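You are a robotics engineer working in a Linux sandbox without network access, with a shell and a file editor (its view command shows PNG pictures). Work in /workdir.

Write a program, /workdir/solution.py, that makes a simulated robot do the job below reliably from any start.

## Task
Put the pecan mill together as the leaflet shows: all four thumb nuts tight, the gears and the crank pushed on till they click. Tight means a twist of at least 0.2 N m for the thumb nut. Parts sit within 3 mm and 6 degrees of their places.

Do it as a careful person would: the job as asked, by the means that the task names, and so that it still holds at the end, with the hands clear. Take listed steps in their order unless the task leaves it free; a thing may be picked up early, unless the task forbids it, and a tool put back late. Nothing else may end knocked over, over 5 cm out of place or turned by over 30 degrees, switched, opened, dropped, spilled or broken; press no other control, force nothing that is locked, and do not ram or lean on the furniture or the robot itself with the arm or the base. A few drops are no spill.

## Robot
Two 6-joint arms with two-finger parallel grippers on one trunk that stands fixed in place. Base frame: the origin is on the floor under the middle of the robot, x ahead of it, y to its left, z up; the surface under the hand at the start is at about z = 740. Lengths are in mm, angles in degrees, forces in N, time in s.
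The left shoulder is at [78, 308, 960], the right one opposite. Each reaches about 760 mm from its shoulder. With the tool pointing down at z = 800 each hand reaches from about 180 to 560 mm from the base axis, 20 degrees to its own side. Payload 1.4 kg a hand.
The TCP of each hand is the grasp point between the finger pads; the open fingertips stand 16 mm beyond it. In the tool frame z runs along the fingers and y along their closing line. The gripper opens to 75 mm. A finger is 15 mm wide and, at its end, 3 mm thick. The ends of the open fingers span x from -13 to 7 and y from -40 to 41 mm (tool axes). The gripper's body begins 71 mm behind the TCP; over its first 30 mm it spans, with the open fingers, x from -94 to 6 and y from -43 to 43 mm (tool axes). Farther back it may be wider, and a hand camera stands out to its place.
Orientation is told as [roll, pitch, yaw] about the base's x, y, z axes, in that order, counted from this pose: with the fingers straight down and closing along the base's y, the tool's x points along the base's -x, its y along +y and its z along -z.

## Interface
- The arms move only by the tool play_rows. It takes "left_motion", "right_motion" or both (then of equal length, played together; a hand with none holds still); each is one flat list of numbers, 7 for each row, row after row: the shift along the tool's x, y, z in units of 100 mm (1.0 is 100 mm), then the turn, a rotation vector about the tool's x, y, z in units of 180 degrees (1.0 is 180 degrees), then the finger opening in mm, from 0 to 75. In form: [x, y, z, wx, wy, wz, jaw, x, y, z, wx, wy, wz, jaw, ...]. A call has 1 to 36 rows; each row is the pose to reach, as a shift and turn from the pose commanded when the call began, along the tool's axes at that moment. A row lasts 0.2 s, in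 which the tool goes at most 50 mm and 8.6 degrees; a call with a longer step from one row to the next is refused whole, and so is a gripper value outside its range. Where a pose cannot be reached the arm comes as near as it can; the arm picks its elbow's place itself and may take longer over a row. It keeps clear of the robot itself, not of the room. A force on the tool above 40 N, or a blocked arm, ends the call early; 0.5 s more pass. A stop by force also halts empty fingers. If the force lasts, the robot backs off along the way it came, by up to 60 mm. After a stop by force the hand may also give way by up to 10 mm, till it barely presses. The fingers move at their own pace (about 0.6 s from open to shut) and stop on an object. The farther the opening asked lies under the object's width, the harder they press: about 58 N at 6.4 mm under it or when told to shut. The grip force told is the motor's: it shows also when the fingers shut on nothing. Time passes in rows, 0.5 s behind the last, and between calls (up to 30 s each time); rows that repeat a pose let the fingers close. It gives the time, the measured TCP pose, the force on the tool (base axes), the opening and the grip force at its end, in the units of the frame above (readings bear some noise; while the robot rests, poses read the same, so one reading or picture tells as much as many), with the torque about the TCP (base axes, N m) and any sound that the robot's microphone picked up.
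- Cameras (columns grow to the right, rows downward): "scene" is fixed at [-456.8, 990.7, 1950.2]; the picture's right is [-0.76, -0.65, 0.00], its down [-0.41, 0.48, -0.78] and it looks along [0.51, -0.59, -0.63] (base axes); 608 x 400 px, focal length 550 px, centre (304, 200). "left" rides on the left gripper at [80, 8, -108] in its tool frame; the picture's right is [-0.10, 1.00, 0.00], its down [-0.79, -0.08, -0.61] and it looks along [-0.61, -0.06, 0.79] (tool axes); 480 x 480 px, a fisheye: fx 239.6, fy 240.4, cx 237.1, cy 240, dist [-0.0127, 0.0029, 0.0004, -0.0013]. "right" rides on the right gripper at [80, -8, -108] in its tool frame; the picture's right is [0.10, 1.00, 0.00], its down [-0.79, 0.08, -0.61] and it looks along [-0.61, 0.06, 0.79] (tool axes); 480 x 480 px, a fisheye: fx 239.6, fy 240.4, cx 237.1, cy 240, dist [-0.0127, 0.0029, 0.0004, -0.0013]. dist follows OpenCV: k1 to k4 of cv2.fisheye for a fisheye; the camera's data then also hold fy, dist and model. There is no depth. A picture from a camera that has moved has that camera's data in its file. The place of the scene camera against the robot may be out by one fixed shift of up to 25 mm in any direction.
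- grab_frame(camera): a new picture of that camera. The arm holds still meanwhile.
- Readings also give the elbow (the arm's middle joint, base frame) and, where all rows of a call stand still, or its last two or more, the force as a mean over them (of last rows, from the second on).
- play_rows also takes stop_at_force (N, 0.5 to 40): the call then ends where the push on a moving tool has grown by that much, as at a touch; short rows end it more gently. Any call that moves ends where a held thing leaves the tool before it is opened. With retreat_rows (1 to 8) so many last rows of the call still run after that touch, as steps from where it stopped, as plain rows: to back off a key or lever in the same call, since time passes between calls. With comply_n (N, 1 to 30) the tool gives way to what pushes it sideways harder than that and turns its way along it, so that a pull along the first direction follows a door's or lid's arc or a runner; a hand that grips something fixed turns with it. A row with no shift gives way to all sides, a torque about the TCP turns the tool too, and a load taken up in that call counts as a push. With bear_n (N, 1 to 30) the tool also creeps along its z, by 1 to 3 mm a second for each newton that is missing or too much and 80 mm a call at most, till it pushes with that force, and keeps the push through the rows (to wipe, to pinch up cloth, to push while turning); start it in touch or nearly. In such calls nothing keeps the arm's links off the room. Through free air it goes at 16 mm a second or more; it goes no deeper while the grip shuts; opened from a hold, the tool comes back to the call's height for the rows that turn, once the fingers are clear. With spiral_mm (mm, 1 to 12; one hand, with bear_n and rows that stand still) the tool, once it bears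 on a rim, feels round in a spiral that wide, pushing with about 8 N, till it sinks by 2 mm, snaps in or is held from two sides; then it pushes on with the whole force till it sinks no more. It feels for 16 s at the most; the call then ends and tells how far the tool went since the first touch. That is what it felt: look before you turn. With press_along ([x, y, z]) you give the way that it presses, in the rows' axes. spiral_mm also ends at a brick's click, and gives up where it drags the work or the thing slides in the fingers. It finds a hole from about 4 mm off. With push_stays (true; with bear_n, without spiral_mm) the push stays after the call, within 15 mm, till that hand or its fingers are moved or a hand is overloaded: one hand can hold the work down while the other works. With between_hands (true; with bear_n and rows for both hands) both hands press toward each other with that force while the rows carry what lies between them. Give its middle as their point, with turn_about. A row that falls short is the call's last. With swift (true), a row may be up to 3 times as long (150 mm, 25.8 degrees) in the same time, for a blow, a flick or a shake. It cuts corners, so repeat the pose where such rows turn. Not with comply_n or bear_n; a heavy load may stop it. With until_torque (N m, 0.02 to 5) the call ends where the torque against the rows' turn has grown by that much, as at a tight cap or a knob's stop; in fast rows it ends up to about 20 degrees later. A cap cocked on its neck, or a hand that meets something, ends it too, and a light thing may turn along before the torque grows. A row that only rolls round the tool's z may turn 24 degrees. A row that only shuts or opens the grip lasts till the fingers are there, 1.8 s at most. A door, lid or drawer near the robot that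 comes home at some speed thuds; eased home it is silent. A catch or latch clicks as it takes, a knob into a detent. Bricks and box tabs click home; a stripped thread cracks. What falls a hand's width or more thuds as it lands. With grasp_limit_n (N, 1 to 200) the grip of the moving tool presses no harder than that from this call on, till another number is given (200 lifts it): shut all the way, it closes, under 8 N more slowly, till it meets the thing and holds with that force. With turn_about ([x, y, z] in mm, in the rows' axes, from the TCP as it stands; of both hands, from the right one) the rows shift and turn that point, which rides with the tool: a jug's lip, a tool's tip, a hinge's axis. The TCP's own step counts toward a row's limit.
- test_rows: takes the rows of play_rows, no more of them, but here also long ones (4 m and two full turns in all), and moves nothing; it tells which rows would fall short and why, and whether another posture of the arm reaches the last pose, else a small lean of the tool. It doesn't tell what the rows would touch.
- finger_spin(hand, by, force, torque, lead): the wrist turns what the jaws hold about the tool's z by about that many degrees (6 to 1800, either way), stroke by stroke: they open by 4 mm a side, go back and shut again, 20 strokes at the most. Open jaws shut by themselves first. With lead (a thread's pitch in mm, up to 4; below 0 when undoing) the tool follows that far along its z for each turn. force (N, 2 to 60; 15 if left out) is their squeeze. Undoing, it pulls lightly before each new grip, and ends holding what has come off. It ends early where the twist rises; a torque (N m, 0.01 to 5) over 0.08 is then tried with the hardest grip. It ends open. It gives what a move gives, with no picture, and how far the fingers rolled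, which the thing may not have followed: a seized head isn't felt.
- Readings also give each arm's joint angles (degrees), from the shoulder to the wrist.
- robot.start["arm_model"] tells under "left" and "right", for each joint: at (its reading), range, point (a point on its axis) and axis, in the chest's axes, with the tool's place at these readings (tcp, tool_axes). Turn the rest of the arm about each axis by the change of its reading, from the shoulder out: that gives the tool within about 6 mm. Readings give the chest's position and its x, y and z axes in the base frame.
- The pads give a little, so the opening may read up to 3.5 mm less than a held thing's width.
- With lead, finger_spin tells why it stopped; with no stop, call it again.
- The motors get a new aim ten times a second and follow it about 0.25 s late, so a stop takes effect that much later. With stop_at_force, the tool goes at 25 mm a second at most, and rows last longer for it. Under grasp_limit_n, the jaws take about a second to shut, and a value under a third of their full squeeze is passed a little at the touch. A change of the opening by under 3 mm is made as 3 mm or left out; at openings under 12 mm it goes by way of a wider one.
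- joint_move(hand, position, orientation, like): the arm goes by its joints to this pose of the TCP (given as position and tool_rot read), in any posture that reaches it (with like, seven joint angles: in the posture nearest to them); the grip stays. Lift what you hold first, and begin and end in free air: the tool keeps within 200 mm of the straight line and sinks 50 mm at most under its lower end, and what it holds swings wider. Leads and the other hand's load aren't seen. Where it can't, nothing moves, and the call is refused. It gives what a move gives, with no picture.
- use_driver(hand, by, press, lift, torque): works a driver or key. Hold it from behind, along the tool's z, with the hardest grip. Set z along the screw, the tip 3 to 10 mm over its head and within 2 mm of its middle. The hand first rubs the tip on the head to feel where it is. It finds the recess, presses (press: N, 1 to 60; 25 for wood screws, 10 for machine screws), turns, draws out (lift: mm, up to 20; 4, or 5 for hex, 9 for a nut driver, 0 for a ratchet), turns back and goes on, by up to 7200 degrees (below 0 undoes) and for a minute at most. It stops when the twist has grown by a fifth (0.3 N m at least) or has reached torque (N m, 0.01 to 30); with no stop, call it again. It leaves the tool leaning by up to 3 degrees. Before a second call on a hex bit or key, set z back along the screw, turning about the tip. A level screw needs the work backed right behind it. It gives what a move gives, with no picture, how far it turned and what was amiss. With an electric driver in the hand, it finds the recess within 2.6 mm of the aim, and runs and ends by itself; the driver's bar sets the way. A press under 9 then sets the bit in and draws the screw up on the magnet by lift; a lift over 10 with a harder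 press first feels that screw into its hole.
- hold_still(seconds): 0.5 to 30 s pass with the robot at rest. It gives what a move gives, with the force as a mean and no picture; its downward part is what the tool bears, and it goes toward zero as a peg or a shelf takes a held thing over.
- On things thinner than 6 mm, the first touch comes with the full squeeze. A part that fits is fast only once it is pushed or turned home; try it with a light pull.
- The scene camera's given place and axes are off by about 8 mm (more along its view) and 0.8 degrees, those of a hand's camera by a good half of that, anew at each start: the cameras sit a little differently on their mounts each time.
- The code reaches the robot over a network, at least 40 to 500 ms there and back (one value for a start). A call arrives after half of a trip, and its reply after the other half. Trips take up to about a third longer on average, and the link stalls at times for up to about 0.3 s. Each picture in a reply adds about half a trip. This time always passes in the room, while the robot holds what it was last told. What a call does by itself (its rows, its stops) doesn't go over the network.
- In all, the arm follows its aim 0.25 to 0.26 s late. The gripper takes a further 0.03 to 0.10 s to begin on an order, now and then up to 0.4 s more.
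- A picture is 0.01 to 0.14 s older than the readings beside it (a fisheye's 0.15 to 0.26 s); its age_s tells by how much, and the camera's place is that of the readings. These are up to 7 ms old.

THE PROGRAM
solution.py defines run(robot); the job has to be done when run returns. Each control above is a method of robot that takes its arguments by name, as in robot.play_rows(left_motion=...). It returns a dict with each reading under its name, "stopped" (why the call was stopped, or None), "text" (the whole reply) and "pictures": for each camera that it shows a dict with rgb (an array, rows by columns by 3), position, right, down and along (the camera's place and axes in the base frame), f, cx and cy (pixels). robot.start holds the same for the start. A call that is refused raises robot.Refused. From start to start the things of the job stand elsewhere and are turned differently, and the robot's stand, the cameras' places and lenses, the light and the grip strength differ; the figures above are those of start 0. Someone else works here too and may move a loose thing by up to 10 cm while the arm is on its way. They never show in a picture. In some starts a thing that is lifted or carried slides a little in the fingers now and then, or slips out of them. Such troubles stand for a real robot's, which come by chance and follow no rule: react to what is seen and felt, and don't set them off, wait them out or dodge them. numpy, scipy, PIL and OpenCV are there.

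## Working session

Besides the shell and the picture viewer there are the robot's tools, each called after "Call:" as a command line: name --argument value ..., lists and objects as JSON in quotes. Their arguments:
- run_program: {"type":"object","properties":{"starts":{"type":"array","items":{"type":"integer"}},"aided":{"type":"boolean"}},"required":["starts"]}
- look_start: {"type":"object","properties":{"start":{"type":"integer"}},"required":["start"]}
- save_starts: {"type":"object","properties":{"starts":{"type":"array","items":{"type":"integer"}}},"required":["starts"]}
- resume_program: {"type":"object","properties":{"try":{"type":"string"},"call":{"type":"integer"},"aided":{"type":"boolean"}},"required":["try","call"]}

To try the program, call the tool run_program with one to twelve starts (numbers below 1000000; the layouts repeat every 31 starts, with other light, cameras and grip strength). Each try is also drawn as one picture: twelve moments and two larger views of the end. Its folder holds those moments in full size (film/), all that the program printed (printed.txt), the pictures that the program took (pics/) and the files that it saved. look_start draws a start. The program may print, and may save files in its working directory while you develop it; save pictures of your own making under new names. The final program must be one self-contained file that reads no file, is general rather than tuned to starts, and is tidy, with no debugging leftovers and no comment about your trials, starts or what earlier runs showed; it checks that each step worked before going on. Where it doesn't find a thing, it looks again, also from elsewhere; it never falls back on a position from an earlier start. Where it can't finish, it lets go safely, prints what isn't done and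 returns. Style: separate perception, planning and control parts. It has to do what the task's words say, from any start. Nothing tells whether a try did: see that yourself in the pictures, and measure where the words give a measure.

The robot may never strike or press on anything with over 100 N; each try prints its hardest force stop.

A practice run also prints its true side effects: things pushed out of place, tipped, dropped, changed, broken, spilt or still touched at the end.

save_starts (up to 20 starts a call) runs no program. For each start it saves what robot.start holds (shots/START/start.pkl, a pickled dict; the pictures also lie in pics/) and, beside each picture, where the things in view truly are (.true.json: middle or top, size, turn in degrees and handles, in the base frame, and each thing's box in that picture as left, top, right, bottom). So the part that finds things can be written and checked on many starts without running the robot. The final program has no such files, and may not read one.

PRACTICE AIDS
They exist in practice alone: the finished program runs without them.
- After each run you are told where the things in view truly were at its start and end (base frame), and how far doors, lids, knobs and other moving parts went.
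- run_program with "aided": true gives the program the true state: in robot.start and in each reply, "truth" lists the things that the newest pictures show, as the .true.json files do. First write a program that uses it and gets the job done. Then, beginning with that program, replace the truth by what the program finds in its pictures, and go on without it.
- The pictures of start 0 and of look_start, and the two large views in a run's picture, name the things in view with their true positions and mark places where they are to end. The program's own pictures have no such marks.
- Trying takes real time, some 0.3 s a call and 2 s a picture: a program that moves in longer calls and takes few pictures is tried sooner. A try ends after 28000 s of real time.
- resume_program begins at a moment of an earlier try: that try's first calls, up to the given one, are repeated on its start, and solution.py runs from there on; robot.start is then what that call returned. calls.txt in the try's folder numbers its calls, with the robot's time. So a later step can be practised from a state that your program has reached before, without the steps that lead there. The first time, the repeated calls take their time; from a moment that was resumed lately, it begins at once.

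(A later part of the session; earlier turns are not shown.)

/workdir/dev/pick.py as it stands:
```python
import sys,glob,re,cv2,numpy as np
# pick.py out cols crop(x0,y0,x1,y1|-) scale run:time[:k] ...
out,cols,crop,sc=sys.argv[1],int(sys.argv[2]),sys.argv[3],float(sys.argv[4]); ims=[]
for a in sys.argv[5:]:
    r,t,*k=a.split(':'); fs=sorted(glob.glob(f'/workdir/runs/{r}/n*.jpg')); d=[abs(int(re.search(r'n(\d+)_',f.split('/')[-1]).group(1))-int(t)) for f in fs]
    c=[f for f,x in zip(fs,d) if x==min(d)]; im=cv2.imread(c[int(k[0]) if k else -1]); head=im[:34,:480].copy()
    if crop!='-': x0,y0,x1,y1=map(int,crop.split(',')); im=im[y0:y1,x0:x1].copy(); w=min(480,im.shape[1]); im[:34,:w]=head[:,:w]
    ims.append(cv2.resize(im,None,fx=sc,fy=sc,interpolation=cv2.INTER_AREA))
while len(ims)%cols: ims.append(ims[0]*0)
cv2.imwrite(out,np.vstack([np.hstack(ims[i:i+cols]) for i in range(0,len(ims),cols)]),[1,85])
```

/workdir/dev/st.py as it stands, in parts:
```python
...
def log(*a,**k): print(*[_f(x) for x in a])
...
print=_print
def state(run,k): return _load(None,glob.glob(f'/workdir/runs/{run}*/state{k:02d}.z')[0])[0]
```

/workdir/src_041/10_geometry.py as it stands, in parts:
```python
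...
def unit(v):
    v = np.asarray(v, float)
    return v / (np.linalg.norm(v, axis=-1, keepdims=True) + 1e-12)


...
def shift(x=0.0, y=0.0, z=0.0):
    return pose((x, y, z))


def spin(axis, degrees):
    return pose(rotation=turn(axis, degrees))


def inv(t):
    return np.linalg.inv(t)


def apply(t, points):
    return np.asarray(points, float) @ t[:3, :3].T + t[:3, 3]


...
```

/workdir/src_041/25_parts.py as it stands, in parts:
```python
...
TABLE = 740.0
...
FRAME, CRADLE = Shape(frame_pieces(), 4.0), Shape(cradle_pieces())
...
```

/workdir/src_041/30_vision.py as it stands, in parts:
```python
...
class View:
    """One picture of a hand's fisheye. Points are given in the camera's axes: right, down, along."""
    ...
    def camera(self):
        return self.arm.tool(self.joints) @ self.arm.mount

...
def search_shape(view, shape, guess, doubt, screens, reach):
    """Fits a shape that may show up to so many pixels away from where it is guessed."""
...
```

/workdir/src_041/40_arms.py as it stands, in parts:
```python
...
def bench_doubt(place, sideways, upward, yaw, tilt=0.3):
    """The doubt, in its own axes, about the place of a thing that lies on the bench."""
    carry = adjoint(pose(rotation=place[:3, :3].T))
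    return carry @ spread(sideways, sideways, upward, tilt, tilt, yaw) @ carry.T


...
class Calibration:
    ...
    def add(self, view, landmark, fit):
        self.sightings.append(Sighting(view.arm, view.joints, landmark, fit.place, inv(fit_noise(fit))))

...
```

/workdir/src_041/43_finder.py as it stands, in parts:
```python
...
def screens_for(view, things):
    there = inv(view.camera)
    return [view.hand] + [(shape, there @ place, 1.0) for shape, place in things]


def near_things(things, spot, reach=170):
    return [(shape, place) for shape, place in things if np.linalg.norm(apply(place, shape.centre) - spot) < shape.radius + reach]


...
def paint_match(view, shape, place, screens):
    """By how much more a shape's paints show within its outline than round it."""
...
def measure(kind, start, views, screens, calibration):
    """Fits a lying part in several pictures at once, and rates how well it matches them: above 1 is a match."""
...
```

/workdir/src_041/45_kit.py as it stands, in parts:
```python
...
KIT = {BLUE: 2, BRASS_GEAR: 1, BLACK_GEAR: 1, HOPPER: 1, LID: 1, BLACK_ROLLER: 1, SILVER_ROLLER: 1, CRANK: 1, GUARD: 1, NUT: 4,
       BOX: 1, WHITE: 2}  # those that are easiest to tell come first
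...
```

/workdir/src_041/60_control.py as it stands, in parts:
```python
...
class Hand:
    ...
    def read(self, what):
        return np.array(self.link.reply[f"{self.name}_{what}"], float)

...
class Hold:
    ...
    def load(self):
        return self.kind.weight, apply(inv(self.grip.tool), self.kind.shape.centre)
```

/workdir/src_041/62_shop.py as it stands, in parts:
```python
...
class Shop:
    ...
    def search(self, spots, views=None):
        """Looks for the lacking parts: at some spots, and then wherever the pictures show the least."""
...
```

```bash
cd /workdir; cat dev/st.py; sed -n 1,94p src/30_vision.py; grep -n "def gear_pieces" -A8 src/25_parts.py; grep -n "def nut_pieces" -A8 src/25_parts.py;  grep -c grab_frame runs/041_start132/calls.txt; ls runs/041_start132/pics | tail -3
```

```text
# load a dev state offline:  shop=state('033_start96',2)
import sys,glob,types,os
os.chdir('/workdir')
M=types.ModuleType('solution'); sys.modules['solution']=M
src='\n'.join(open(f).read() for f in sorted(glob.glob('/workdir/src/*.py')))+open('/workdir/dev/w.py').read()
exec(compile(src,'sol','exec'),globals())
def log(*a,**k): print(*[_f(x) for x in a])
def note(*a): pass
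print=_print
def state(run,k): return _load(None,glob.glob(f'/workdir/runs/{run}*/state{k:02d}.z')[0])[0]
# ---------------------------------------------------------------- perception: pictures and edge fitting

def camera_pose(picture):
    axes = np.column_stack([picture[k] for k in ("right", "down", "along")])
    return pose(picture["position"], Rotation.from_matrix(axes).as_matrix())


def pixel_grid(columns, rows):
    return np.dstack(np.meshgrid(np.arange(columns), np.arange(rows)))


class View:
    """One picture of a hand's fisheye. Points are given in the camera's axes: right, down, along."""

    def __init__(self, picture, arm, width):
        self.rgb = cv2.GaussianBlur(np.asarray(picture["rgb"], np.uint8), (0, 0), 0.7)
        self.focal = np.array([picture["f"], picture["fy"]])
        self.centre = np.array([picture["cx"], picture["cy"]])
        self.dist = picture["dist"]
        self.size = np.array(self.rgb.shape[1::-1])
        self.arm, self.joints = arm, solve(arm.side, camera_pose(picture) @ inv(arm.told_mount))
        self.fingers = hand_shape(round(width))

    @property
    def camera(self):
        return self.arm.tool(self.joints) @ self.arm.mount

    @property
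    def hand(self):
        """The hand as a screen: a shape, its place in the camera's axes, and a margin."""
        return self.fingers, inv(self.arm.mount), 1.5

    @cached_property
    def open_sight(self):
        """The pixels that lie within the lens's circle and are not taken by the hand."""
        mask = cv2.dilate(silhouette(self, *self.hand[:2]), np.ones((7, 7))) == 0
        pixels = pixel_grid(*self.size)
        return mask & self.covers(pixels) & (self.rays(pixels) @ self.arm.mount[2, :3] > 0.2)

    def on_plane(self, pixels, z=TABLE):
        """Where the rays of pixels meet a level plane; far away for rays that do not."""
        camera = self.camera
        rays = self.rays(pixels) @ camera[:3, :3].T
        return camera[:3, 3] + rays * ((z - camera[2, 3]) / np.minimum(rays[..., 2:], -0.02))

    @cached_property
    def _tint(self):
        red, green, blue = np.moveaxis(np.log(np.float32(self.rgb) + 8), 2, 0)
        tint = np.dstack([(red + green + blue) / 3, red - green, blue - green])
        coarse, spots = tint[::4, ::4], self.on_plane(pixel_grid(*self.size)[::4, ::4])
        bench = self.open_sight[::4, ::4] & (abs(spots[..., 0] - 550) < 400) & (abs(spots[..., 1]) < 900)
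        like = bench & (abs(coarse[..., 1] - 0.27) < 0.22) & (coarse[..., 2] < -0.12)
        wood = np.median(coarse[like | (like.sum() < 50)], axis=0)
        for blur in (14, 7):
            weight = np.float32(bench * np.exp(-0.5 * np.sum(((coarse - wood) / (0.35, 0.05, 0.08)) ** 2, axis=2)))[..., None]
            wood = cv2.GaussianBlur(coarse * weight, (0, 0), blur) + 0.02 * wood
            wood /= cv2.GaussianBlur(weight, (0, 0), blur)[..., None] + 0.02
        return np.int8(np.clip(60 * (tint - cv2.resize(wood, tuple(self.size))), -127, 127))

    def tint(self, window):
        """How much lighter, redder and bluer than the bench's wood around it each pixel is (logarithms)."""
        return self._tint[window] / np.float32(60)

    def _stretch(self, angle):
        return np.polyval(list(self.dist[::-1]) + [1], angle * angle)

    def project(self, points):
        off = np.hypot(points[..., 0], points[..., 1]) + 1e-9
        angle = np.minimum(np.arctan2(off, points[..., 2]), 1.5)
        return self.centre + self.focal * points[..., :2] * (angle * self._stretch(angle) / off)[..., None]

    def rays(self, pixels):
        flat = (np.asarray(pixels, float) - self.centre) / self.focal
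        off = np.linalg.norm(flat, axis=-1, keepdims=True) + 1e-9
        angle = off
        for _ in range(4):
            angle = off / self._stretch(angle)
        return np.concatenate([flat / off * np.sin(angle), np.cos(angle)], axis=-1)

    def covers(self, pixels, border=4):
        inside = np.all((pixels > border) & (pixels < self.size - 1 - border), axis=-1)
        return inside & (np.linalg.norm((pixels - self.centre) / self.focal, axis=-1) < 1.05)

    def sample(self, pixels, image=None):
        pixels = np.asarray(pixels, np.float32)
        grid = pixels.reshape(pixels.shape[0], -1, 2)
        image = self.rgb if image is None else image
        values = cv2.remap(image, grid[..., 0], grid[..., 1], cv2.INTER_LINEAR, borderMode=cv2.BORDER_REPLICATE)
        return np.float32(values).reshape(pixels.shape[:-1] + image.shape[2:])


def visible_edges(view, shape, place, screens=()):
    """The edge points of a shape at a place (camera axes) that neither it nor the screens hide."""
    eye = inv(place)[:3, 3]
75:def gear_pieces(paint):
76-    return painted(paint, barrel(18.9, (0, 9)), barrel(10.1, (9, 20))) + [line(circle(4, 20, 12)), line(circle(21.5, 9, 40))]
77-
78-
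79-def nut_pieces():
80-    return painted("black", barrel(13.1, (5, 17)), Piece(barrel(6, (0, 5)).corners)) + [line(circle(2.8, 17, 12))]
81-
82-
83-def crank_pieces():
79:def nut_pieces():
80-    return painted("black", barrel(13.1, (5, 17)), Piece(barrel(6, (0, 5)).corners)) + [line(circle(2.8, 17, 12))]
81-
82-
83-def crank_pieces():
84-    handle = barrel(6.5, (4.5, 29), (0, -59), 10.2, (True, False)), barrel(10.2, (29, 46), (0, -59), 7.8, (False, True))
85-    return painted("brown", *handle) + painted("grey", barrel(10.6, (0, 16)), box((-6.3, 6.3), (-64, 0), (0.5, 4.5)))
86-
87-
404
991_left.png
998_left.json
998_left.png
```

```bash
cd /workdir; cat > dev/pics.py <<'E'
exec(open('/workdir/dev/st.py').read())
import json,re
from PIL import Image
def pics_of(run):
    t=[float(l.split()[1]) for l in open(f'runs/{run}/calls.txt') if l[0].isdigit() and 'grab_frame' in l]
    fs=sorted(glob.glob(f'runs/{run}/pics/*.png'),key=lambda f:int(os.path.basename(f).split('_')[0]))
    fs=[f for f in fs if not os.path.basename(f).startswith('000')]
    assert len(fs)==len(t),(len(fs),len(t))
    return [(a,f) for a,f in zip(t,fs) if 'scene' not in f]
def view_of(shop,f,width):
    p=json.load(open(f[:-4]+'.json')); p['rgb']=np.array(Image.open(f).convert('RGB'))
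    return View(p,shop.hands['right' in f].arm,width)
def views_until(shop,run,t,n,width=4): return [view_of(shop,f,width) for a,f in pics_of(run) if a<t+1.2][-n:]
def view_at(shop,run,t,width): return views_until(shop,run,t,1,width)[0]
def state_at(run,t):
    k=[int(l.split()[2]) for l in open(f'runs/{run}/log.txt') if ' STEP ' in l and float(l.split()[0])<=t][-1]
    return state(run,max(k,1))
E
cat > dev/i1.py <<'E'
exec(open('/workdir/dev/pics.py').read())
cases=[]
for f in sorted(glob.glob('runs/041_start*/log.txt')):
    run=f.split('/')[1]; L=open(f).read().splitlines()
    for i,l in enumerate(L):
        if ' inspect ' in l:
            w=l.split(); t=float(w[0]); n=int(w[2]); nums=[float(x) for x in re.findall(r'-?\d+\.?\d*',l.split('inspect')[1])][1:]
            nxt=next(x for x in L[i:] if ' search ' in x); name=re.search(r'\[\[([a-z ]+) \[',nxt).group(1)
            if n>=4 and 'guard' not in name: cases.append((run,t,n,name,np.array(nums[7:10]),np.array(nums[10:13])/10,l.split(']] [[[')[-1]))
def hyps(kind,spot):
    for r,rest in enumerate(kind.rests+kind.tumbles):
        for yaw in np.arange(0,max(rest.period,1),30):
            p=spin(Z,yaw)@rest.place; c=apply(p,kind.shape.centre)
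            yield r,shift(spot[0]-c[0],spot[1]-c[1],TABLE)@p
if __name__=='__main__':
  seen=set()
  for run,t,n,name,pos,z,truth in cases:
    if (run,name,tuple((pos/8).round())) in seen or abs(z[2])<.99: continue
    seen.add((run,name,tuple((pos/8).round())))
    shop=state_at(run,t); kind=next(k for k in KIT if k.name==name); views=views_until(shop,run,t,n)
    spot=pos+z*kind.shape.centre[2]; things=near_things([(FRAME,shop.bench.mill)],spot); screens=[screens_for(v,things) for v in views]
    el=[round(np.degrees(np.arcsin(unit(v.camera[:3,3]-spot)[2]))) for v in views]; d=[round(np.linalg.norm(v.camera[:3,3]-spot)) for v in views]
    print(run[-3:],t,name,'elev',el,'dist',d,truth[-40:])
    for r,p in hyps(kind,spot):
        if abs(p[2,2])>.99:
            f=measure(kind,p,views,screens,shop.calibration); print('    ',round(p[2,2]),round(f.score,2),[round(x.score,2) for _,x in f.sightings],[round(paint_match(v,kind.shape,x.place,s),2) for (v,x),s in zip(f.sightings,screens)])
E
python3 dev/i1.py 2>&1 | sed 's/np.float64//g; s/np.float32//g' | head -90
```

```text
132 2679.0 thumb nut elev [60, 42, 50, 42, 36] dist [277, 276, 278, 275, 275]  -84.0 0] [[431.0 152.0 903.0] -39.0 0]]
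     1 1.21 [(0.9), (0.91), (0.9), (0.91), (0.92)] [(0.82), (0.84), (0.83), (0.86), (0.84)]
     -1 1.2 [(0.89), (0.91), (0.91), (0.9), (0.92)] [(0.83), (0.86), (0.84), (0.87), (0.84)]
132 3162.0 brass gear elev [59, 42, 35, 53, 36] dist [281, 276, 280, 278, 276] 513.0 -84.0 750.0] 41.0 0]]
     1 1.08 [(0.53), (0.54), (0.6), (0.55), (0.58)] [(0.91), (0.85), (0.3), (0.92), (0.78)]
     -1 1.14 [(0.57), (0.56), (0.53), (0.57), (0.57)] [(0.86), (0.81), (0.29), (0.87), (0.75)]
135 1282.0 thumb nut elev [42, 60, 37, 50, 82] dist [282, 277, 278, 279, 279] 137.0 0] [[420.0 -478.0 748.0] 167.0 0]]
     1 1.22 [(0.93), (0.92), (0.93), (0.92), (0.94)] [(0.82), (0.82), (0.84), (0.82), (0.84)]
     -1 1.21 [(0.92), (0.9), (0.92), (0.91), (0.93)] [(0.83), (0.84), (0.86), (0.84), (0.85)]
136 364.0 thumb nut elev [61, 60, 35, 60, 81] dist [281, 280, 279, 278, 278] .0] 85.0 0] [[646.0 18.0 748.0] 30.0 0]]
     1 1.07 [(0.63), (0.75), (0.77), (0.75), (0.9)] [(0.58), (0.8), (0.68), (0.75), (0.85)]
     -1 1.14 [(0.72), (0.85), (0.87), (0.82), (0.89)] [(0.6), (0.82), (0.69), (0.77), (0.87)]
136 461.0 black gear elev [60, 60, 35, 53, 53] dist [277, 281, 278, 279, 278] 543.0 -375.0 750.0] -44.0 0]]
     1 1.23 [(0.59), (0.56), (0.64), (0.58), (0.58)] [(0.94), (0.93), (0.91), (0.96), (0.95)]
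     -1 1.17 [(0.57), (0.59), (0.53), (0.55), (0.57)] [(0.9), (0.89), (0.87), (0.91), (0.89)]
136 614.0 thumb nut elev [53, 34, 52, 53, 48] dist [278, 287, 282, 276, 285] .0] 85.0 0] [[646.0 18.0 748.0] 30.0 0]]
     1 1.22 [(0.94), (0.94), (0.93), (0.93), (0.93)] [(0.82), (0.84), (0.81), (0.83), (0.86)]
     -1 1.22 [(0.93), (0.93), (0.91), (0.92), (0.92)] [(0.83), (0.84), (0.83), (0.84), (0.89)]
136 2583.0 thumb nut elev [42, 37, 42, 35, 53] dist [278, 275, 274, 277, 277] 14.0 0] [[434.0 317.0 748.0] 178.0 180]]
     1 1.18 [(0.82), (0.9), (0.81), (0.92), (0.87)] [(0.82), (0.84), (0.78), (0.85), (0.84)]
     -1 1.19 [(0.81), (0.91), (0.81), (0.92), (0.86)] [(0.84), (0.86), (0.79), (0.85), (0.85)]
136 3557.0 black gear elev [60, 61, 37, 35, 53] dist [278, 278, 276, 275, 278] 484.0 -105.0 750.0] -2.0 0]]
     1 1.24 [(0.57), (0.56), (0.66), (0.6), (0.56)] [(0.97), (0.97), (0.93), (0.93), (0.97)]
     -1 1.18 [(0.58), (0.59), (0.56), (0.51), (0.56)] [(0.91), (0.9), (0.88), (0.89), (0.91)]
136 3671.0 black gear elev [60, 60, 35, 37, 49] dist [278, 277, 278, 278, 279] 493.0 -111.0 750.0] -3.0 0]]
     1 1.27 [(0.56), (0.56), (0.64), (0.64), (0.61)] [(0.96), (0.97), (0.9), (0.94), (0.96)]
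     -1 1.17 [(0.56), (0.61), (0.56), (0.54), (0.54)] [(0.91), (0.9), (0.87), (0.9), (0.92)]
136 4020.0 brass gear elev [81, 49, 74, 73, 49] dist [278, 276, 277, 279, 278] 296.0 264.0 750.0] 42.0 0]]
     1 1.21 [(0.52), (0.58), (0.57), (0.61), (0.59)] [(0.92), (0.94), (0.96), (0.95), (0.93)]
     -1 1.26 [(0.57), (0.57), (0.75), (0.59), (0.57)] [(0.85), (0.91), (0.93), (0.91), (0.91)]
137 3183.0 black gear elev [60, 37, 60, 35, 73] dist [279, 280, 280, 280, 278] 469.0 -42.0 750.0] 112.0 0]]
     1 1.25 [(0.59), (0.66), (0.6), (0.65), (0.56)] [(0.95), (0.9), (0.95), (0.75), (0.93)]
     -1 1.21 [(0.61), (0.54), (0.59), (0.57), (0.61)] [(0.89), (0.88), (0.9), (0.73), (0.89)]
137 4555.0 black gear elev [73, 49, 52, 37, 82] dist [279, 278, 280, 280, 279] 407.0 27.0 750.0] -174.0 180]]
     1 0.86 [(0.43), (0.44), (0.45), (0.45), (0.44)] [(0.95), (0.48), (0.43), (0.79), (0.99)]
     -1 1.24 [(0.65), (0.55), (0.57), (0.59), (0.6)] [(0.96), (0.47), (0.42), (0.87), (0.98)]
138 298.0 black gear elev [74, 35, 60, 52, 42] dist [280, 279, 279, 280, 281] 246.0 -153.0 750.0] 4.0 0]]
     1 1.29 [(0.57), (0.66), (0.62), (0.62), (0.65)] [(0.96), (0.96), (0.96), (0.95), (0.94)]
     -1 1.23 [(0.66), (0.56), (0.61), (0.57), (0.54)] [(0.93), (0.92), (0.92), (0.92), (0.91)]
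138 400.0 black gear elev [35, 60, 42, 53] dist [277, 280, 278, 280] 243.0 -140.0 750.0] 1.0 0]]
     1 1.29 [(0.64), (0.63), (0.65), (0.6)] [(0.97), (0.96), (0.94), (0.97)]
     -1 1.17 [(0.54), (0.59), (0.54), (0.56)] [(0.92), (0.92), (0.91), (0.93)]
139 3261.0 thumb nut elev [38, 38, 62, 55, 39] dist [288, 285, 301, 296, 289] 42.0 11] [[525.0 187.0 903.0] -140.0 0]]
     1 1.18 [(0.92), (0.9), (0.91), (0.9), (0.88)] [(0.79), (0.76), (0.78), (0.81), (0.78)]
     -1 1.19 [(0.92), (0.89), (0.91), (0.9), (0.87)] [(0.8), (0.77), (0.81), (0.82), (0.8)]
141 2264.0 thumb nut elev [60, 73, 35, 35, 60] dist [279, 278, 279, 278, 278] ] -62.0 0] [[525.0 50.0 903.0] -82.0 0]]
     1 1.2 [(0.91), (0.89), (0.92), (0.93), (0.91)] [(0.82), (0.8), (0.81), (0.81), (0.84)]
     -1 1.2 [(0.92), (0.88), (0.91), (0.92), (0.9)] [(0.83), (0.82), (0.83), (0.83), (0.85)]
141 3366.0 black gear elev [37, 82, 42, 59, 49] dist [281, 278, 281, 279, 280] 243.0 19.0 750.0] 92.0 0]]
     1 1.26 [(0.62), (0.48), (0.63), (0.58), (0.61)] [(0.95), (0.97), (0.95), (0.95), (0.95)]
     -1 1.19 [(0.55), (0.61), (0.55), (0.58), (0.56)] [(0.9), (0.9), (0.91), (0.91), (0.91)]
141 3705.0 black gear elev [34, 52, 82, 73, 60] dist [277, 278, 277, 276, 280] 235.0 13.0 750.0] 133.0 0]]
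     1 1.22 [(0.64), (0.58), (0.47), (0.55), (0.57)] [(0.93), (0.96), (0.96), (0.95), (0.95)]
     -1 1.19 [(0.52), (0.55), (0.59), (0.59), (0.57)] [(0.89), (0.92), (0.88), (0.91), (0.91)]
141 3974.0 black gear elev [34, 59, 74, 52, 62] dist [280, 280, 274, 280, 278] 224.0 1.0 750.0] 131.0 0]]
     1 1.23 [(0.63), (0.57), (0.56), (0.59), (0.56)] [(0.94), (0.94), (0.91), (0.96), (0.87)]
     -1 1.16 [(0.49), (0.59), (0.59), (0.55), (0.55)] [(0.91), (0.91), (0.84), (0.93), (0.81)]
141 4368.0 brass gear elev [67, 73, 42, 73, 74] dist [281, 278, 280, 280, 279] 256.0 231.0 750.0] 122.0 0]]
     1 1.16 [(0.56), (0.51), (0.63), (0.51), (0.5)] [(0.91), (0.91), (0.9), (0.9), (0.62)]
     -1 1.17 [(0.63), (0.54), (0.56), (0.58), (0.63)] [(0.88), (0.83), (0.87), (0.86), (0.59)]
141 4459.0 brass gear elev [67, 51, 73, 59, 82] dist [278, 280, 280, 280, 279] 250.0 251.0 750.0] 145.0 0]]
     1 1.16 [(0.57), (0.55), (0.57), (0.51), (0.45)] [(0.92), (0.88), (0.91), (0.9), (0.94)]
     -1 1.18 [(0.63), (0.59), (0.56), (0.52), (0.55)] [(0.87), (0.84), (0.87), (0.87), (0.86)]
142 2589.0 black gear elev [42, 74, 60, 37, 74] dist [278, 277, 279, 278, 278] 377.0 -233.0 750.0] -114.0 0]]
     1 1.25 [(0.64), (0.55), (0.58), (0.65), (0.56)] [(0.93), (0.94), (0.95), (0.94), (0.96)]
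     -1 1.2 [(0.54), (0.56), (0.61), (0.53), (0.58)] [(0.9), (0.91), (0.91), (0.9), (0.93)]
142 2728.0 black gear elev [42, 35, 52, 59, 82] dist [278, 279, 280, 279, 277] 377.0 -225.0 750.0] -116.0 0]]
     1 1.27 [(0.65), (0.65), (0.59), (0.59), (0.5)] [(0.93), (0.95), (0.97), (0.96), (0.98)]
     -1 1.2 [(0.53), (0.52), (0.56), (0.59), (0.61)] [(0.9), (0.89), (0.93), (0.91), (0.9)]
```

```bash
cd /workdir; cat > dev/i2.py <<'E'
exec(open('/workdir/dev/pics.py').read())
def hyps(kind,spot):
    for r,rest in enumerate(kind.rests+kind.tumbles):
        for yaw in np.arange(0,max(rest.period,1),30):
            p=spin(Z,yaw)@rest.place; c=apply(p,kind.shape.centre)
            yield r,shift(spot[0]-c[0],spot[1]-c[1],TABLE)@p
out=[]
for f in sorted(glob.glob('runs/041_start*/log.txt')):
    run=f.split('/')[1]; L=open(f).read().splitlines()
    for i,l in enumerate(L):
        m=re.match(r'\s*(\d+) take (thumb nut|black gear|brass gear) \[(.*?)\] (-?1) cost \S+ jaw (\S+)',l)
        if not m or not ' see ' in L[i+1]: continue
        pos=np.array(m.group(3).split(),float); t=float(L[i+1].split()[0])
        if abs(pos[2]-740)>1 and abs(pos[2]-757)>.6 and abs(pos[2]-760)>.6: continue
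        shop=state_at(run,t); kind=next(k for k in KIT if k.name==m.group(2)); v=view_at(shop,run,t,float(m.group(5)))
        spot=np.r_[pos[:2],750]; el=np.degrees(np.arcsin(unit(v.camera[:3,3]-spot)[2])); d=np.linalg.norm(v.camera[:3,3]-spot); r=[]
        for _,p in hyps(kind,spot):
            if abs(p[2,2])>.99:
                doubt=bench_doubt(p,6,.3,4)+shop.calibration.doubt(v,p); sc=screens_for(v,[])
                fit=search_shape(v,kind.shape,inv(v.camera)@p,doubt,sc,24); r+=[fit.score,paint_match(v,kind.shape,fit.place,sc)]
        out.append((kind.name,round(el),round(d),run[-3:],t,pos[2],*np.round(r,2)))
for o in sorted(out): print(*o, '  d=%.2f %.2f'%(o[6]-o[8],o[7]-o[9]))
E
python3 dev/i2.py 2>&1 | awk '{print}' | head -130
```

```text
black gear 36 205 137 4113.0 740.0 0.61 0.84 0.43 0.81   d=0.18 0.03
black gear 37 194 140 598.0 740.0 0.61 0.97 0.45 0.94   d=0.16 0.03
black gear 37 196 134 2239.0 740.0 0.58 0.97 0.42 0.92   d=0.16 0.05
black gear 37 203 137 2809.0 740.0 0.61 0.94 0.49 0.89   d=0.12 0.05
black gear 37 203 137 3274.0 740.0 0.6 0.94 0.44 0.9   d=0.16 0.04
black gear 37 203 137 3340.0 740.0 0.59 0.93 0.46 0.88   d=0.13 0.05
black gear 37 203 137 3623.0 740.0 0.6 0.94 0.45 0.91   d=0.15 0.03
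black gear 37 203 137 3819.0 740.0 0.6 0.94 0.48 0.9   d=0.12 0.04
black gear 37 203 137 3885.0 740.0 0.6 0.94 0.45 0.89   d=0.15 0.05
black gear 37 203 137 3950.0 740.0 0.6 0.93 0.45 0.89   d=0.15 0.04
black gear 37 203 137 4173.0 740.0 0.61 0.91 0.4 0.86   d=0.21 0.05
black gear 37 203 137 4328.0 740.0 0.59 0.96 0.49 0.92   d=0.10 0.04
black gear 37 204 137 2947.0 740.0 0.6 0.93 0.44 0.41   d=0.16 0.52
black gear 37 204 137 3012.0 740.0 0.6 0.92 0.47 0.88   d=0.13 0.04
black gear 37 204 137 3412.0 740.0 0.61 0.94 0.44 0.89   d=0.17 0.05
black gear 37 204 137 3486.0 740.0 0.62 0.94 0.5 0.9   d=0.12 0.04
black gear 37 204 137 3557.0 740.0 0.6 0.93 0.44 0.88   d=0.16 0.05
black gear 37 204 137 3692.0 740.0 0.6 0.94 0.46 0.9   d=0.14 0.04
black gear 37 205 137 3759.0 740.0 0.61 0.95 0.46 0.9   d=0.15 0.05
black gear 38 201 137 270.0 740.0 0.6 0.98 0.45 0.93   d=0.15 0.05
black gear 38 203 137 3080.0 740.0 0.6 0.94 0.45 0.87   d=0.15 0.07
black gear 38 204 137 2877.0 740.0 0.6 0.94 0.47 0.91   d=0.13 0.03
black gear 38 205 137 3214.0 740.0 0.56 0.94 0.44 0.5   d=0.12 0.44
black gear 39 187 139 546.0 740.0 0.49 0.97 0.43 0.93   d=0.06 0.04
black gear 40 187 136 3387.0 740.0 0.54 0.97 0.44 0.9   d=0.10 0.07
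black gear 40 187 136 3677.0 740.0 0.59 0.95 0.4 0.89   d=0.19 0.06
black gear 47 195 137 4458.0 740.0 0.57 0.98 0.46 0.89   d=0.11 0.09
black gear 48 193 137 4251.0 740.0 0.55 0.98 0.39 0.93   d=0.16 0.05
black gear 48 193 137 4400.0 740.0 0.56 0.98 0.45 0.89   d=0.11 0.09
black gear 65 193 131 606.0 740.0 0.53 0.97 0.55 0.92   d=-0.02 0.05
black gear 66 191 135 610.0 740.0 0.51 0.98 0.51 0.93   d=0.00 0.05
black gear 68 190 136 378.0 740.0 0.51 0.97 0.57 0.93   d=-0.06 0.04
black gear 82 199 136 3719.0 740.0 0.48 0.99 0.5 0.9   d=-0.02 0.09
black gear 83 203 136 3436.0 740.0 0.5 0.99 0.48 0.93   d=0.02 0.06
black gear 83 204 136 3575.0 740.0 0.49 0.99 0.47 0.94   d=0.02 0.05
black gear 83 206 138 2460.0 740.0 0.47 0.99 0.46 0.94   d=0.01 0.05
black gear 84 194 142 2740.0 740.0 0.46 0.99 0.45 0.91   d=0.01 0.08
black gear 84 194 142 2883.0 740.0 0.47 0.99 0.49 0.9   d=-0.02 0.09
black gear 84 195 142 2456.0 740.0 0.46 0.99 0.47 0.92   d=-0.01 0.07
black gear 84 195 142 2594.0 740.0 0.44 0.99 0.46 0.92   d=-0.02 0.07
black gear 84 198 141 3988.0 740.0 0.44 0.99 0.43 0.94   d=0.01 0.05
black gear 84 201 140 2978.0 740.0 0.46 0.98 0.49 0.93   d=-0.03 0.05
black gear 84 204 132 2983.0 740.0 0.49 0.99 0.45 0.92   d=0.04 0.07
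black gear 84 208 138 201.0 740.0 0.46 0.99 0.46 0.94   d=0.00 0.05
black gear 84 208 138 317.0 740.0 0.51 0.99 0.45 0.94   d=0.06 0.05
black gear 84 209 138 420.0 740.0 0.47 0.99 0.51 0.93   d=-0.04 0.06
black gear 85 194 141 3270.0 740.0 0.42 0.99 0.45 0.94   d=-0.03 0.05
black gear 85 195 141 3376.0 740.0 0.46 0.99 0.44 0.93   d=0.02 0.06
black gear 85 195 141 3711.0 740.0 0.44 0.99 0.41 0.94   d=0.03 0.05
black gear 85 198 141 3482.0 740.0 0.43 0.99 0.41 0.93   d=0.02 0.06
black gear 85 203 133 2520.0 740.0 0.39 0.97 0.44 0.92   d=-0.05 0.05
brass gear 17 185 132 3522.0 760.0 0.48 0.58 0.46 0.49   d=0.02 0.09
brass gear 18 185 136 4160.0 760.0 0.56 0.67 0.49 0.55   d=0.07 0.12
brass gear 18 188 136 4130.0 760.0 0.58 0.67 0.48 0.56   d=0.10 0.11
brass gear 18 190 136 4102.0 760.0 0.53 0.67 0.49 0.56   d=0.04 0.11
brass gear 19 190 136 4222.0 760.0 0.55 0.67 0.5 0.57   d=0.05 0.10
brass gear 25 188 132 3464.0 760.0 0.51 0.46 0.41 0.42   d=0.10 0.04
brass gear 26 187 132 3168.0 760.0 0.48 0.47 0.44 0.46   d=0.04 0.01
brass gear 26 187 132 3267.0 760.0 0.48 0.47 0.42 0.42   d=0.06 0.05
brass gear 26 187 132 3366.0 760.0 0.48 0.47 0.39 0.43   d=0.09 0.04
brass gear 26 187 132 3415.0 760.0 0.48 0.47 0.41 0.45   d=0.07 0.02
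brass gear 26 187 132 3514.0 760.0 0.51 0.46 0.43 0.46   d=0.08 0.00
brass gear 26 188 132 3218.0 760.0 0.49 0.47 0.43 0.42   d=0.06 0.05
brass gear 26 188 132 3316.0 760.0 0.49 0.46 0.41 0.46   d=0.08 0.00
brass gear 27 186 136 4191.0 760.0 0.56 0.76 0.51 0.71   d=0.05 0.05
brass gear 29 187 136 4258.0 760.0 0.59 0.8 0.47 0.72   d=0.12 0.08
brass gear 36 199 132 204.0 740.0 0.6 0.89 0.51 0.86   d=0.09 0.03
brass gear 37 190 136 4040.0 760.0 0.56 0.93 0.48 0.91   d=0.08 0.02
brass gear 37 194 140 568.0 740.0 0.55 0.8 0.49 0.78   d=0.06 0.02
brass gear 38 188 136 4069.0 760.0 0.53 0.94 0.49 0.89   d=0.04 0.05
brass gear 65 197 139 453.0 740.0 0.48 0.96 0.56 0.91   d=-0.08 0.05
brass gear 65 204 137 4683.0 740.0 0.53 0.96 0.6 0.92   d=-0.07 0.04
brass gear 77 203 136 3875.0 740.0 0.48 0.99 0.51 0.88   d=-0.03 0.11
brass gear 82 196 136 3913.0 740.0 0.44 0.95 0.41 0.9   d=0.03 0.05
brass gear 83 207 138 2579.0 740.0 0.45 0.96 0.28 0.72   d=0.17 0.24
brass gear 84 195 132 3094.0 740.0 0.44 0.96 0.46 0.9   d=-0.02 0.06
brass gear 84 197 140 3080.0 740.0 0.52 0.95 0.46 0.92   d=0.06 0.03
brass gear 84 197 142 2994.0 740.0 0.42 0.95 0.3 0.87   d=0.12 0.08
brass gear 84 200 141 4152.0 740.0 0.35 0.92 0.42 0.85   d=-0.07 0.07
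brass gear 85 198 141 4372.0 740.0 0.43 0.95 0.42 0.85   d=0.01 0.10
brass gear 85 198 141 4463.0 740.0 0.38 0.94 0.44 0.86   d=-0.06 0.08
brass gear 86 204 134 2335.0 740.0 0.42 0.95 0.39 0.85   d=0.03 0.10
thumb nut 14 184 131 3965.0 740.0 0.77 0.81 0.82 0.79   d=-0.05 0.02
thumb nut 14 187 132 1833.0 740.0 0.76 0.86 0.83 0.77   d=-0.07 0.09
thumb nut 15 187 135 3063.0 740.0 0.8 0.89 0.84 0.8   d=-0.04 0.09
thumb nut 15 191 141 1820.0 740.0 0.77 0.86 0.81 0.79   d=-0.04 0.07
thumb nut 15 191 141 2139.0 740.0 0.8 0.83 0.83 0.77   d=-0.03 0.06
thumb nut 15 192 141 2448.0 740.0 0.79 0.86 0.81 0.79   d=-0.02 0.07
thumb nut 15 195 133 1284.0 740.0 0.79 0.87 0.85 0.78   d=-0.06 0.09
thumb nut 15 202 141 1497.0 740.0 0.78 0.79 0.82 0.69   d=-0.04 0.10
thumb nut 16 197 133 1917.0 740.0 0.78 0.86 0.83 0.78   d=-0.05 0.08
thumb nut 16 200 137 1846.0 740.0 0.77 0.72 0.81 0.63   d=-0.04 0.09
thumb nut 17 175 135 2392.0 740.0 0.87 0.89 0.85 0.84   d=0.02 0.05
thumb nut 17 184 136 1946.0 740.0 0.84 0.69 0.89 0.61   d=-0.05 0.08
thumb nut 17 188 134 1336.0 740.0 0.81 0.85 0.86 0.8   d=-0.05 0.05
thumb nut 17 188 134 1918.0 740.0 0.82 0.88 0.87 0.82   d=-0.05 0.06
thumb nut 17 199 137 2537.0 740.0 0.8 0.87 0.85 0.79   d=-0.05 0.08
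thumb nut 18 182 136 2284.0 740.0 0.87 0.9 0.86 0.81   d=0.01 0.09
thumb nut 18 183 136 2598.0 740.0 0.87 0.88 0.88 0.81   d=-0.01 0.07
thumb nut 18 190 131 3672.0 740.0 0.89 0.87 0.88 0.81   d=0.01 0.06
thumb nut 19 181 139 2583.0 740.0 0.84 0.79 0.85 0.71   d=-0.01 0.08
thumb nut 19 181 139 3218.0 740.0 0.86 0.77 0.84 0.7   d=0.02 0.07
thumb nut 23 178 139 3227.0 740.0 0.41 0.36 0.81 0.75   d=-0.40 -0.39
thumb nut 23 181 139 3462.0 740.0 0.86 0.84 0.84 0.81   d=0.02 0.03
thumb nut 23 190 142 1113.0 740.0 0.84 0.87 0.84 0.83   d=0.00 0.04
thumb nut 23 192 142 1804.0 740.0 0.84 0.88 0.83 0.84   d=0.01 0.04
thumb nut 23 194 142 1150.0 740.0 0.86 0.87 0.83 0.84   d=0.03 0.03
thumb nut 24 189 132 2684.0 740.0 0.85 0.87 0.83 0.85   d=0.02 0.02
thumb nut 25 183 139 2336.0 740.0 0.34 0.73 0.37 0.72   d=-0.03 0.01
thumb nut 25 186 132 2630.0 740.0 0.19 -0.09 0.2 0.02   d=-0.01 -0.11
thumb nut 25 187 135 2734.0 740.0 0.84 0.79 0.8 0.75   d=0.04 0.04
thumb nut 25 189 142 2118.0 740.0 0.88 0.86 0.86 0.84   d=0.02 0.02
thumb nut 25 191 141 1209.0 740.0 0.85 0.86 0.82 0.83   d=0.03 0.03
thumb nut 25 193 132 1519.0 740.0 0.88 0.49 0.85 0.47   d=0.03 0.02
thumb nut 25 196 133 1570.0 740.0 0.86 0.87 0.84 0.85   d=0.02 0.02
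thumb nut 25 199 138 1523.0 740.0 0.85 0.88 0.83 0.87   d=0.02 0.01
thumb nut 25 201 138 1874.0 740.0 0.88 0.88 0.85 0.85   d=0.03 0.03
thumb nut 26 188 136 1664.0 740.0 0.82 0.73 0.78 0.73   d=0.04 0.00
thumb nut 26 188 137 2221.0 740.0 0.86 0.87 0.83 0.85   d=0.03 0.02
thumb nut 26 190 137 1545.0 740.0 0.85 0.87 0.82 0.86   d=0.03 0.01
thumb nut 26 190 138 1224.0 740.0 0.87 0.86 0.85 0.84   d=0.02 0.02
thumb nut 26 190 140 1933.0 740.0 0.84 0.72 0.79 0.69   d=0.05 0.03
thumb nut 26 193 132 2332.0 740.0 0.87 0.87 0.83 0.83   d=0.04 0.04
thumb nut 26 196 133 2209.0 740.0 0.86 0.87 0.83 0.84   d=0.03 0.03
thumb nut 27 174 139 3478.0 741.0 0.85 0.86 0.83 0.83   d=0.02 0.03
thumb nut 27 188 134 1632.0 740.0 0.81 0.79 0.75 0.76   d=0.06 0.03
thumb nut 27 191 137 356.0 740.0 0.84 0.75 0.81 0.72   d=0.03 0.03
thumb nut 27 193 139 2042.0 740.0 0.87 0.87 0.85 0.84   d=0.02 0.03
thumb nut 27 193 140 1584.0 740.0 0.89 0.79 0.86 0.78   d=0.03 0.01
thumb nut 27 193 140 2225.0 740.0 0.89 0.89 0.86 0.86   d=0.03 0.03
```

```bash
cd /workdir; grep -B7 -E "TROUBLE the (black|brass) gear sits askew" runs/041_start*/log.txt | sed 's/runs\/041_start//; s/\/log.txt.//' | grep -E "take|touch|shut|held|insert" | cut -c1-130
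```

```text
136 3444   touch 2.0 4.7 [2.0 -4.6] [0.0 0.0 -1.0]
136 3455   shut [-1.2 -3.8 0.9 1.0 -0.3 0.7] w 18.7
136 3457   held 0.46  [-2.4 0.3 -2.7 0.5 1.8 0.7] w 18.7
136 3457 insert black gear left z [0.9 0.0 -0.5]
136 3469   held 0.46 SLID [-2.2 0.1 -3.8 0.1 2.0 0.1] w 18.7
136 3469 TROUBLE the black gear sits askew in the left hand @put_in>insert>take_aim>check_hold
136 3557 take black gear [488.0 -115.0 740.0] 1 cost 3.1 jaw 34 z [0.5 0.1 -0.9]
136 3582   touch 2.0 4.6 [0.5 -1.0] [0.0 0.0 -1.0]
136 3586   shut [-1.2 0.5 1.8 -0.1 0.2 0.1] w 18.7
136 3589   held 0.48 SLID [-2.0 -0.4 -4.4 -1.7 1.1 -0.6] w 18.7
136 3589 TROUBLE the black gear sits askew in the left hand @put_in>fetch>take>check_hold
136 3895 TROUBLE the left arm stopped: out of reach @put_in>fetch>take>feel_down>glide>follow>play
136 3898 take brass gear [311.0 274.0 740.0] 1 cost 2.0 jaw 34 z [0.1 0.5 -0.9]
136 3920   touch 2.0 3.5 [2.0 -0.2] [-0.0 0.0 -1.0]
136 3929   shut [0.4 -0.6 0.1 0.0 0.1 0.9] w 19.8
136 3931   held 0.47 SLID [-2.7 -0.2 -4.1 -0.7 0.6 -0.4] w 19.8
136 3931 TROUBLE the brass gear sits askew in the left hand @put_in>fetch>take>check_hold
137 3054 take black gear [448.0 -48.0 740.0] -1 cost 1.3 jaw 34 z [0.4 0.4 -0.9]
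137 3094   touch 1.0 1.4 [3.4 2.4] [0.5 0.6 -0.6]
137 3104   shut [-2.0 -1.4 0.4 0.3 -0.5 -0.2] w 18.3
137 3107   held 0.37 SLID [2.3 0.1 0.6 1.6 0.4 -1.0] w 18.3
137 3107 TROUBLE the black gear sits askew in the right hand @put_in>fetch>make_way>move_aside>take>check_hold
138  162 take black gear [265.0 -162.0 740.0] -1 cost 1.4 jaw 34 z [-0.3 0.4 -0.9]
138  208   touch 2.0 3.7 [0.4 3.6] [0.1 0.0 -1.0]
138  213   shut [-0.0 -1.0 0.5 0.2 0.0 0.4] w 18.2
138  215   held 0.44 SLID [-2.7 -0.2 -4.2 0.1 0.4 -0.3] w 18.2
138  215 TROUBLE the black gear sits askew in the right hand @stand_mill>move_aside>take>check_hold
138  298 take black gear [262.0 -151.0 740.0] -1 cost 1.4 jaw 34 z [-0.1 0.5 -0.9]
138  324   touch 2.0 3.8 [-0.3 4.4] [0.1 0.0 -1.0]
138  328   shut [-0.9 -0.1 0.5 -0.1 0.1 -0.2] w 18.5
138  330   held 0.44 SLID [-4.0 -0.1 -5.1 -0.7 0.6 -0.9] w 18.5
138  330 TROUBLE the black gear sits askew in the right hand @stand_mill>move_aside>take>check_hold
138  400 take black gear [259.0 -138.0 740.0] -1 cost 1.7 jaw 34 z [-0.1 0.5 -0.9]
138  432   touch 2.0 3.9 [0.2 5.1] [0.1 0.0 -1.0]
138  436   shut [-0.1 -0.7 0.2 0.2 0.1 -0.2] w 18.5
138  439   held 0.39 SLID [-4.4 -0.3 -4.6 -0.4 0.6 -0.0] w 18.5
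138  439 TROUBLE the black gear sits askew in the right hand @stand_mill>move_aside>take>check_hold
141 3261 take black gear [244.0 32.0 740.0] 1 cost 3.2 jaw 34 z [-0.2 -0.3 -0.9]
141 3282   touch 1.0 5.1 [-0.1 -3.6] [0.1 0.1 -1.0]
141 3290   shut [-1.0 0.1 -0.1 0.2 -0.3 0.3] w 18.6
141 3292   held 0.33 SLID [-4.6 0.4 -4.6 -0.1 0.3 -0.1] w 18.6
141 3292 TROUBLE the black gear sits askew in the left hand @put_in>fetch>take>check_hold
141 3366 take black gear [242.0 19.0 740.0] 1 cost 3.2 jaw 34 z [-0.2 -0.3 -0.9]
141 3386   touch 1.0 5.5 [-1.3 -3.1] [0.1 0.1 -1.0]
141 3391   shut [0.3 0.1 0.1 0.3 0.0 -0.2] w 18.2
141 3394   held 0.4 SLID [-4.5 0.1 -4.9 -0.8 0.2 0.2] w 18.2
141 3394 TROUBLE the black gear sits askew in the left hand @put_in>fetch>take>check_hold
142 2445 take black gear [381.0 -233.0 740.0] -1 cost 2.5 jaw 34 z [0.0 0.5 -0.9]
142 2464   touch 2.0 3.0 [0.0 3.5] [0.1 -0.0 -1.0]
142 2476   shut [0.5 0.2 -0.6 -0.4 -0.2 0.3] w 18.3
142 2478   held 0.38 SLID [-3.1 0.0 -4.9 -0.0 0.4 -0.4] w 18.3
142 2478 TROUBLE the black gear sits askew in the right hand @put_in>fetch>take>check_hold
142 2589 take black gear [381.0 -223.0 740.0] -1 cost 2.6 jaw 34 z [0.0 0.5 -0.9]
142 2608   touch 2.0 2.9 [0.8 2.6] [0.1 0.0 -1.0]
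142 2619   shut [0.1 -3.9 1.0 0.8 -0.2 0.3] w 18.3
142 2621   held 0.43 SLID [-2.1 0.1 -4.3 0.7 0.7 1.0] w 18.3
142 2621 TROUBLE the black gear sits askew in the right hand @put_in>fetch>take>check_hold
142 2728 take black gear [380.0 -215.0 740.0] -1 cost 2.7 jaw 34 z [0.1 0.5 -0.9]
142 2752   touch 2.0 3.1 [1.1 2.5] [0.1 -0.0 -1.0]
142 2763   shut [-0.0 -1.6 -0.8 0.1 -0.1 -0.3] w 18.3
142 2766   held 0.39 SLID [-4.3 0.0 -4.9 -0.2 1.0 -0.1] w 18.3
142 2766 TROUBLE the black gear sits askew in the right hand @put_in>fetch>take>check_hold
```

```bash
cd /workdir; python3 dev/pick.py v/a.jpg 4 340,280,620,560 1.2 041_start138:215 041_start138:330 041_start142:2478 041_start142:2621 041_start141:3292 041_start141:3394 041_start136:3469 041_start136:3589 041_start136:3931 041_start137:3107 041_start142:2898 041_start140:2993
```

```text
(no output)
```

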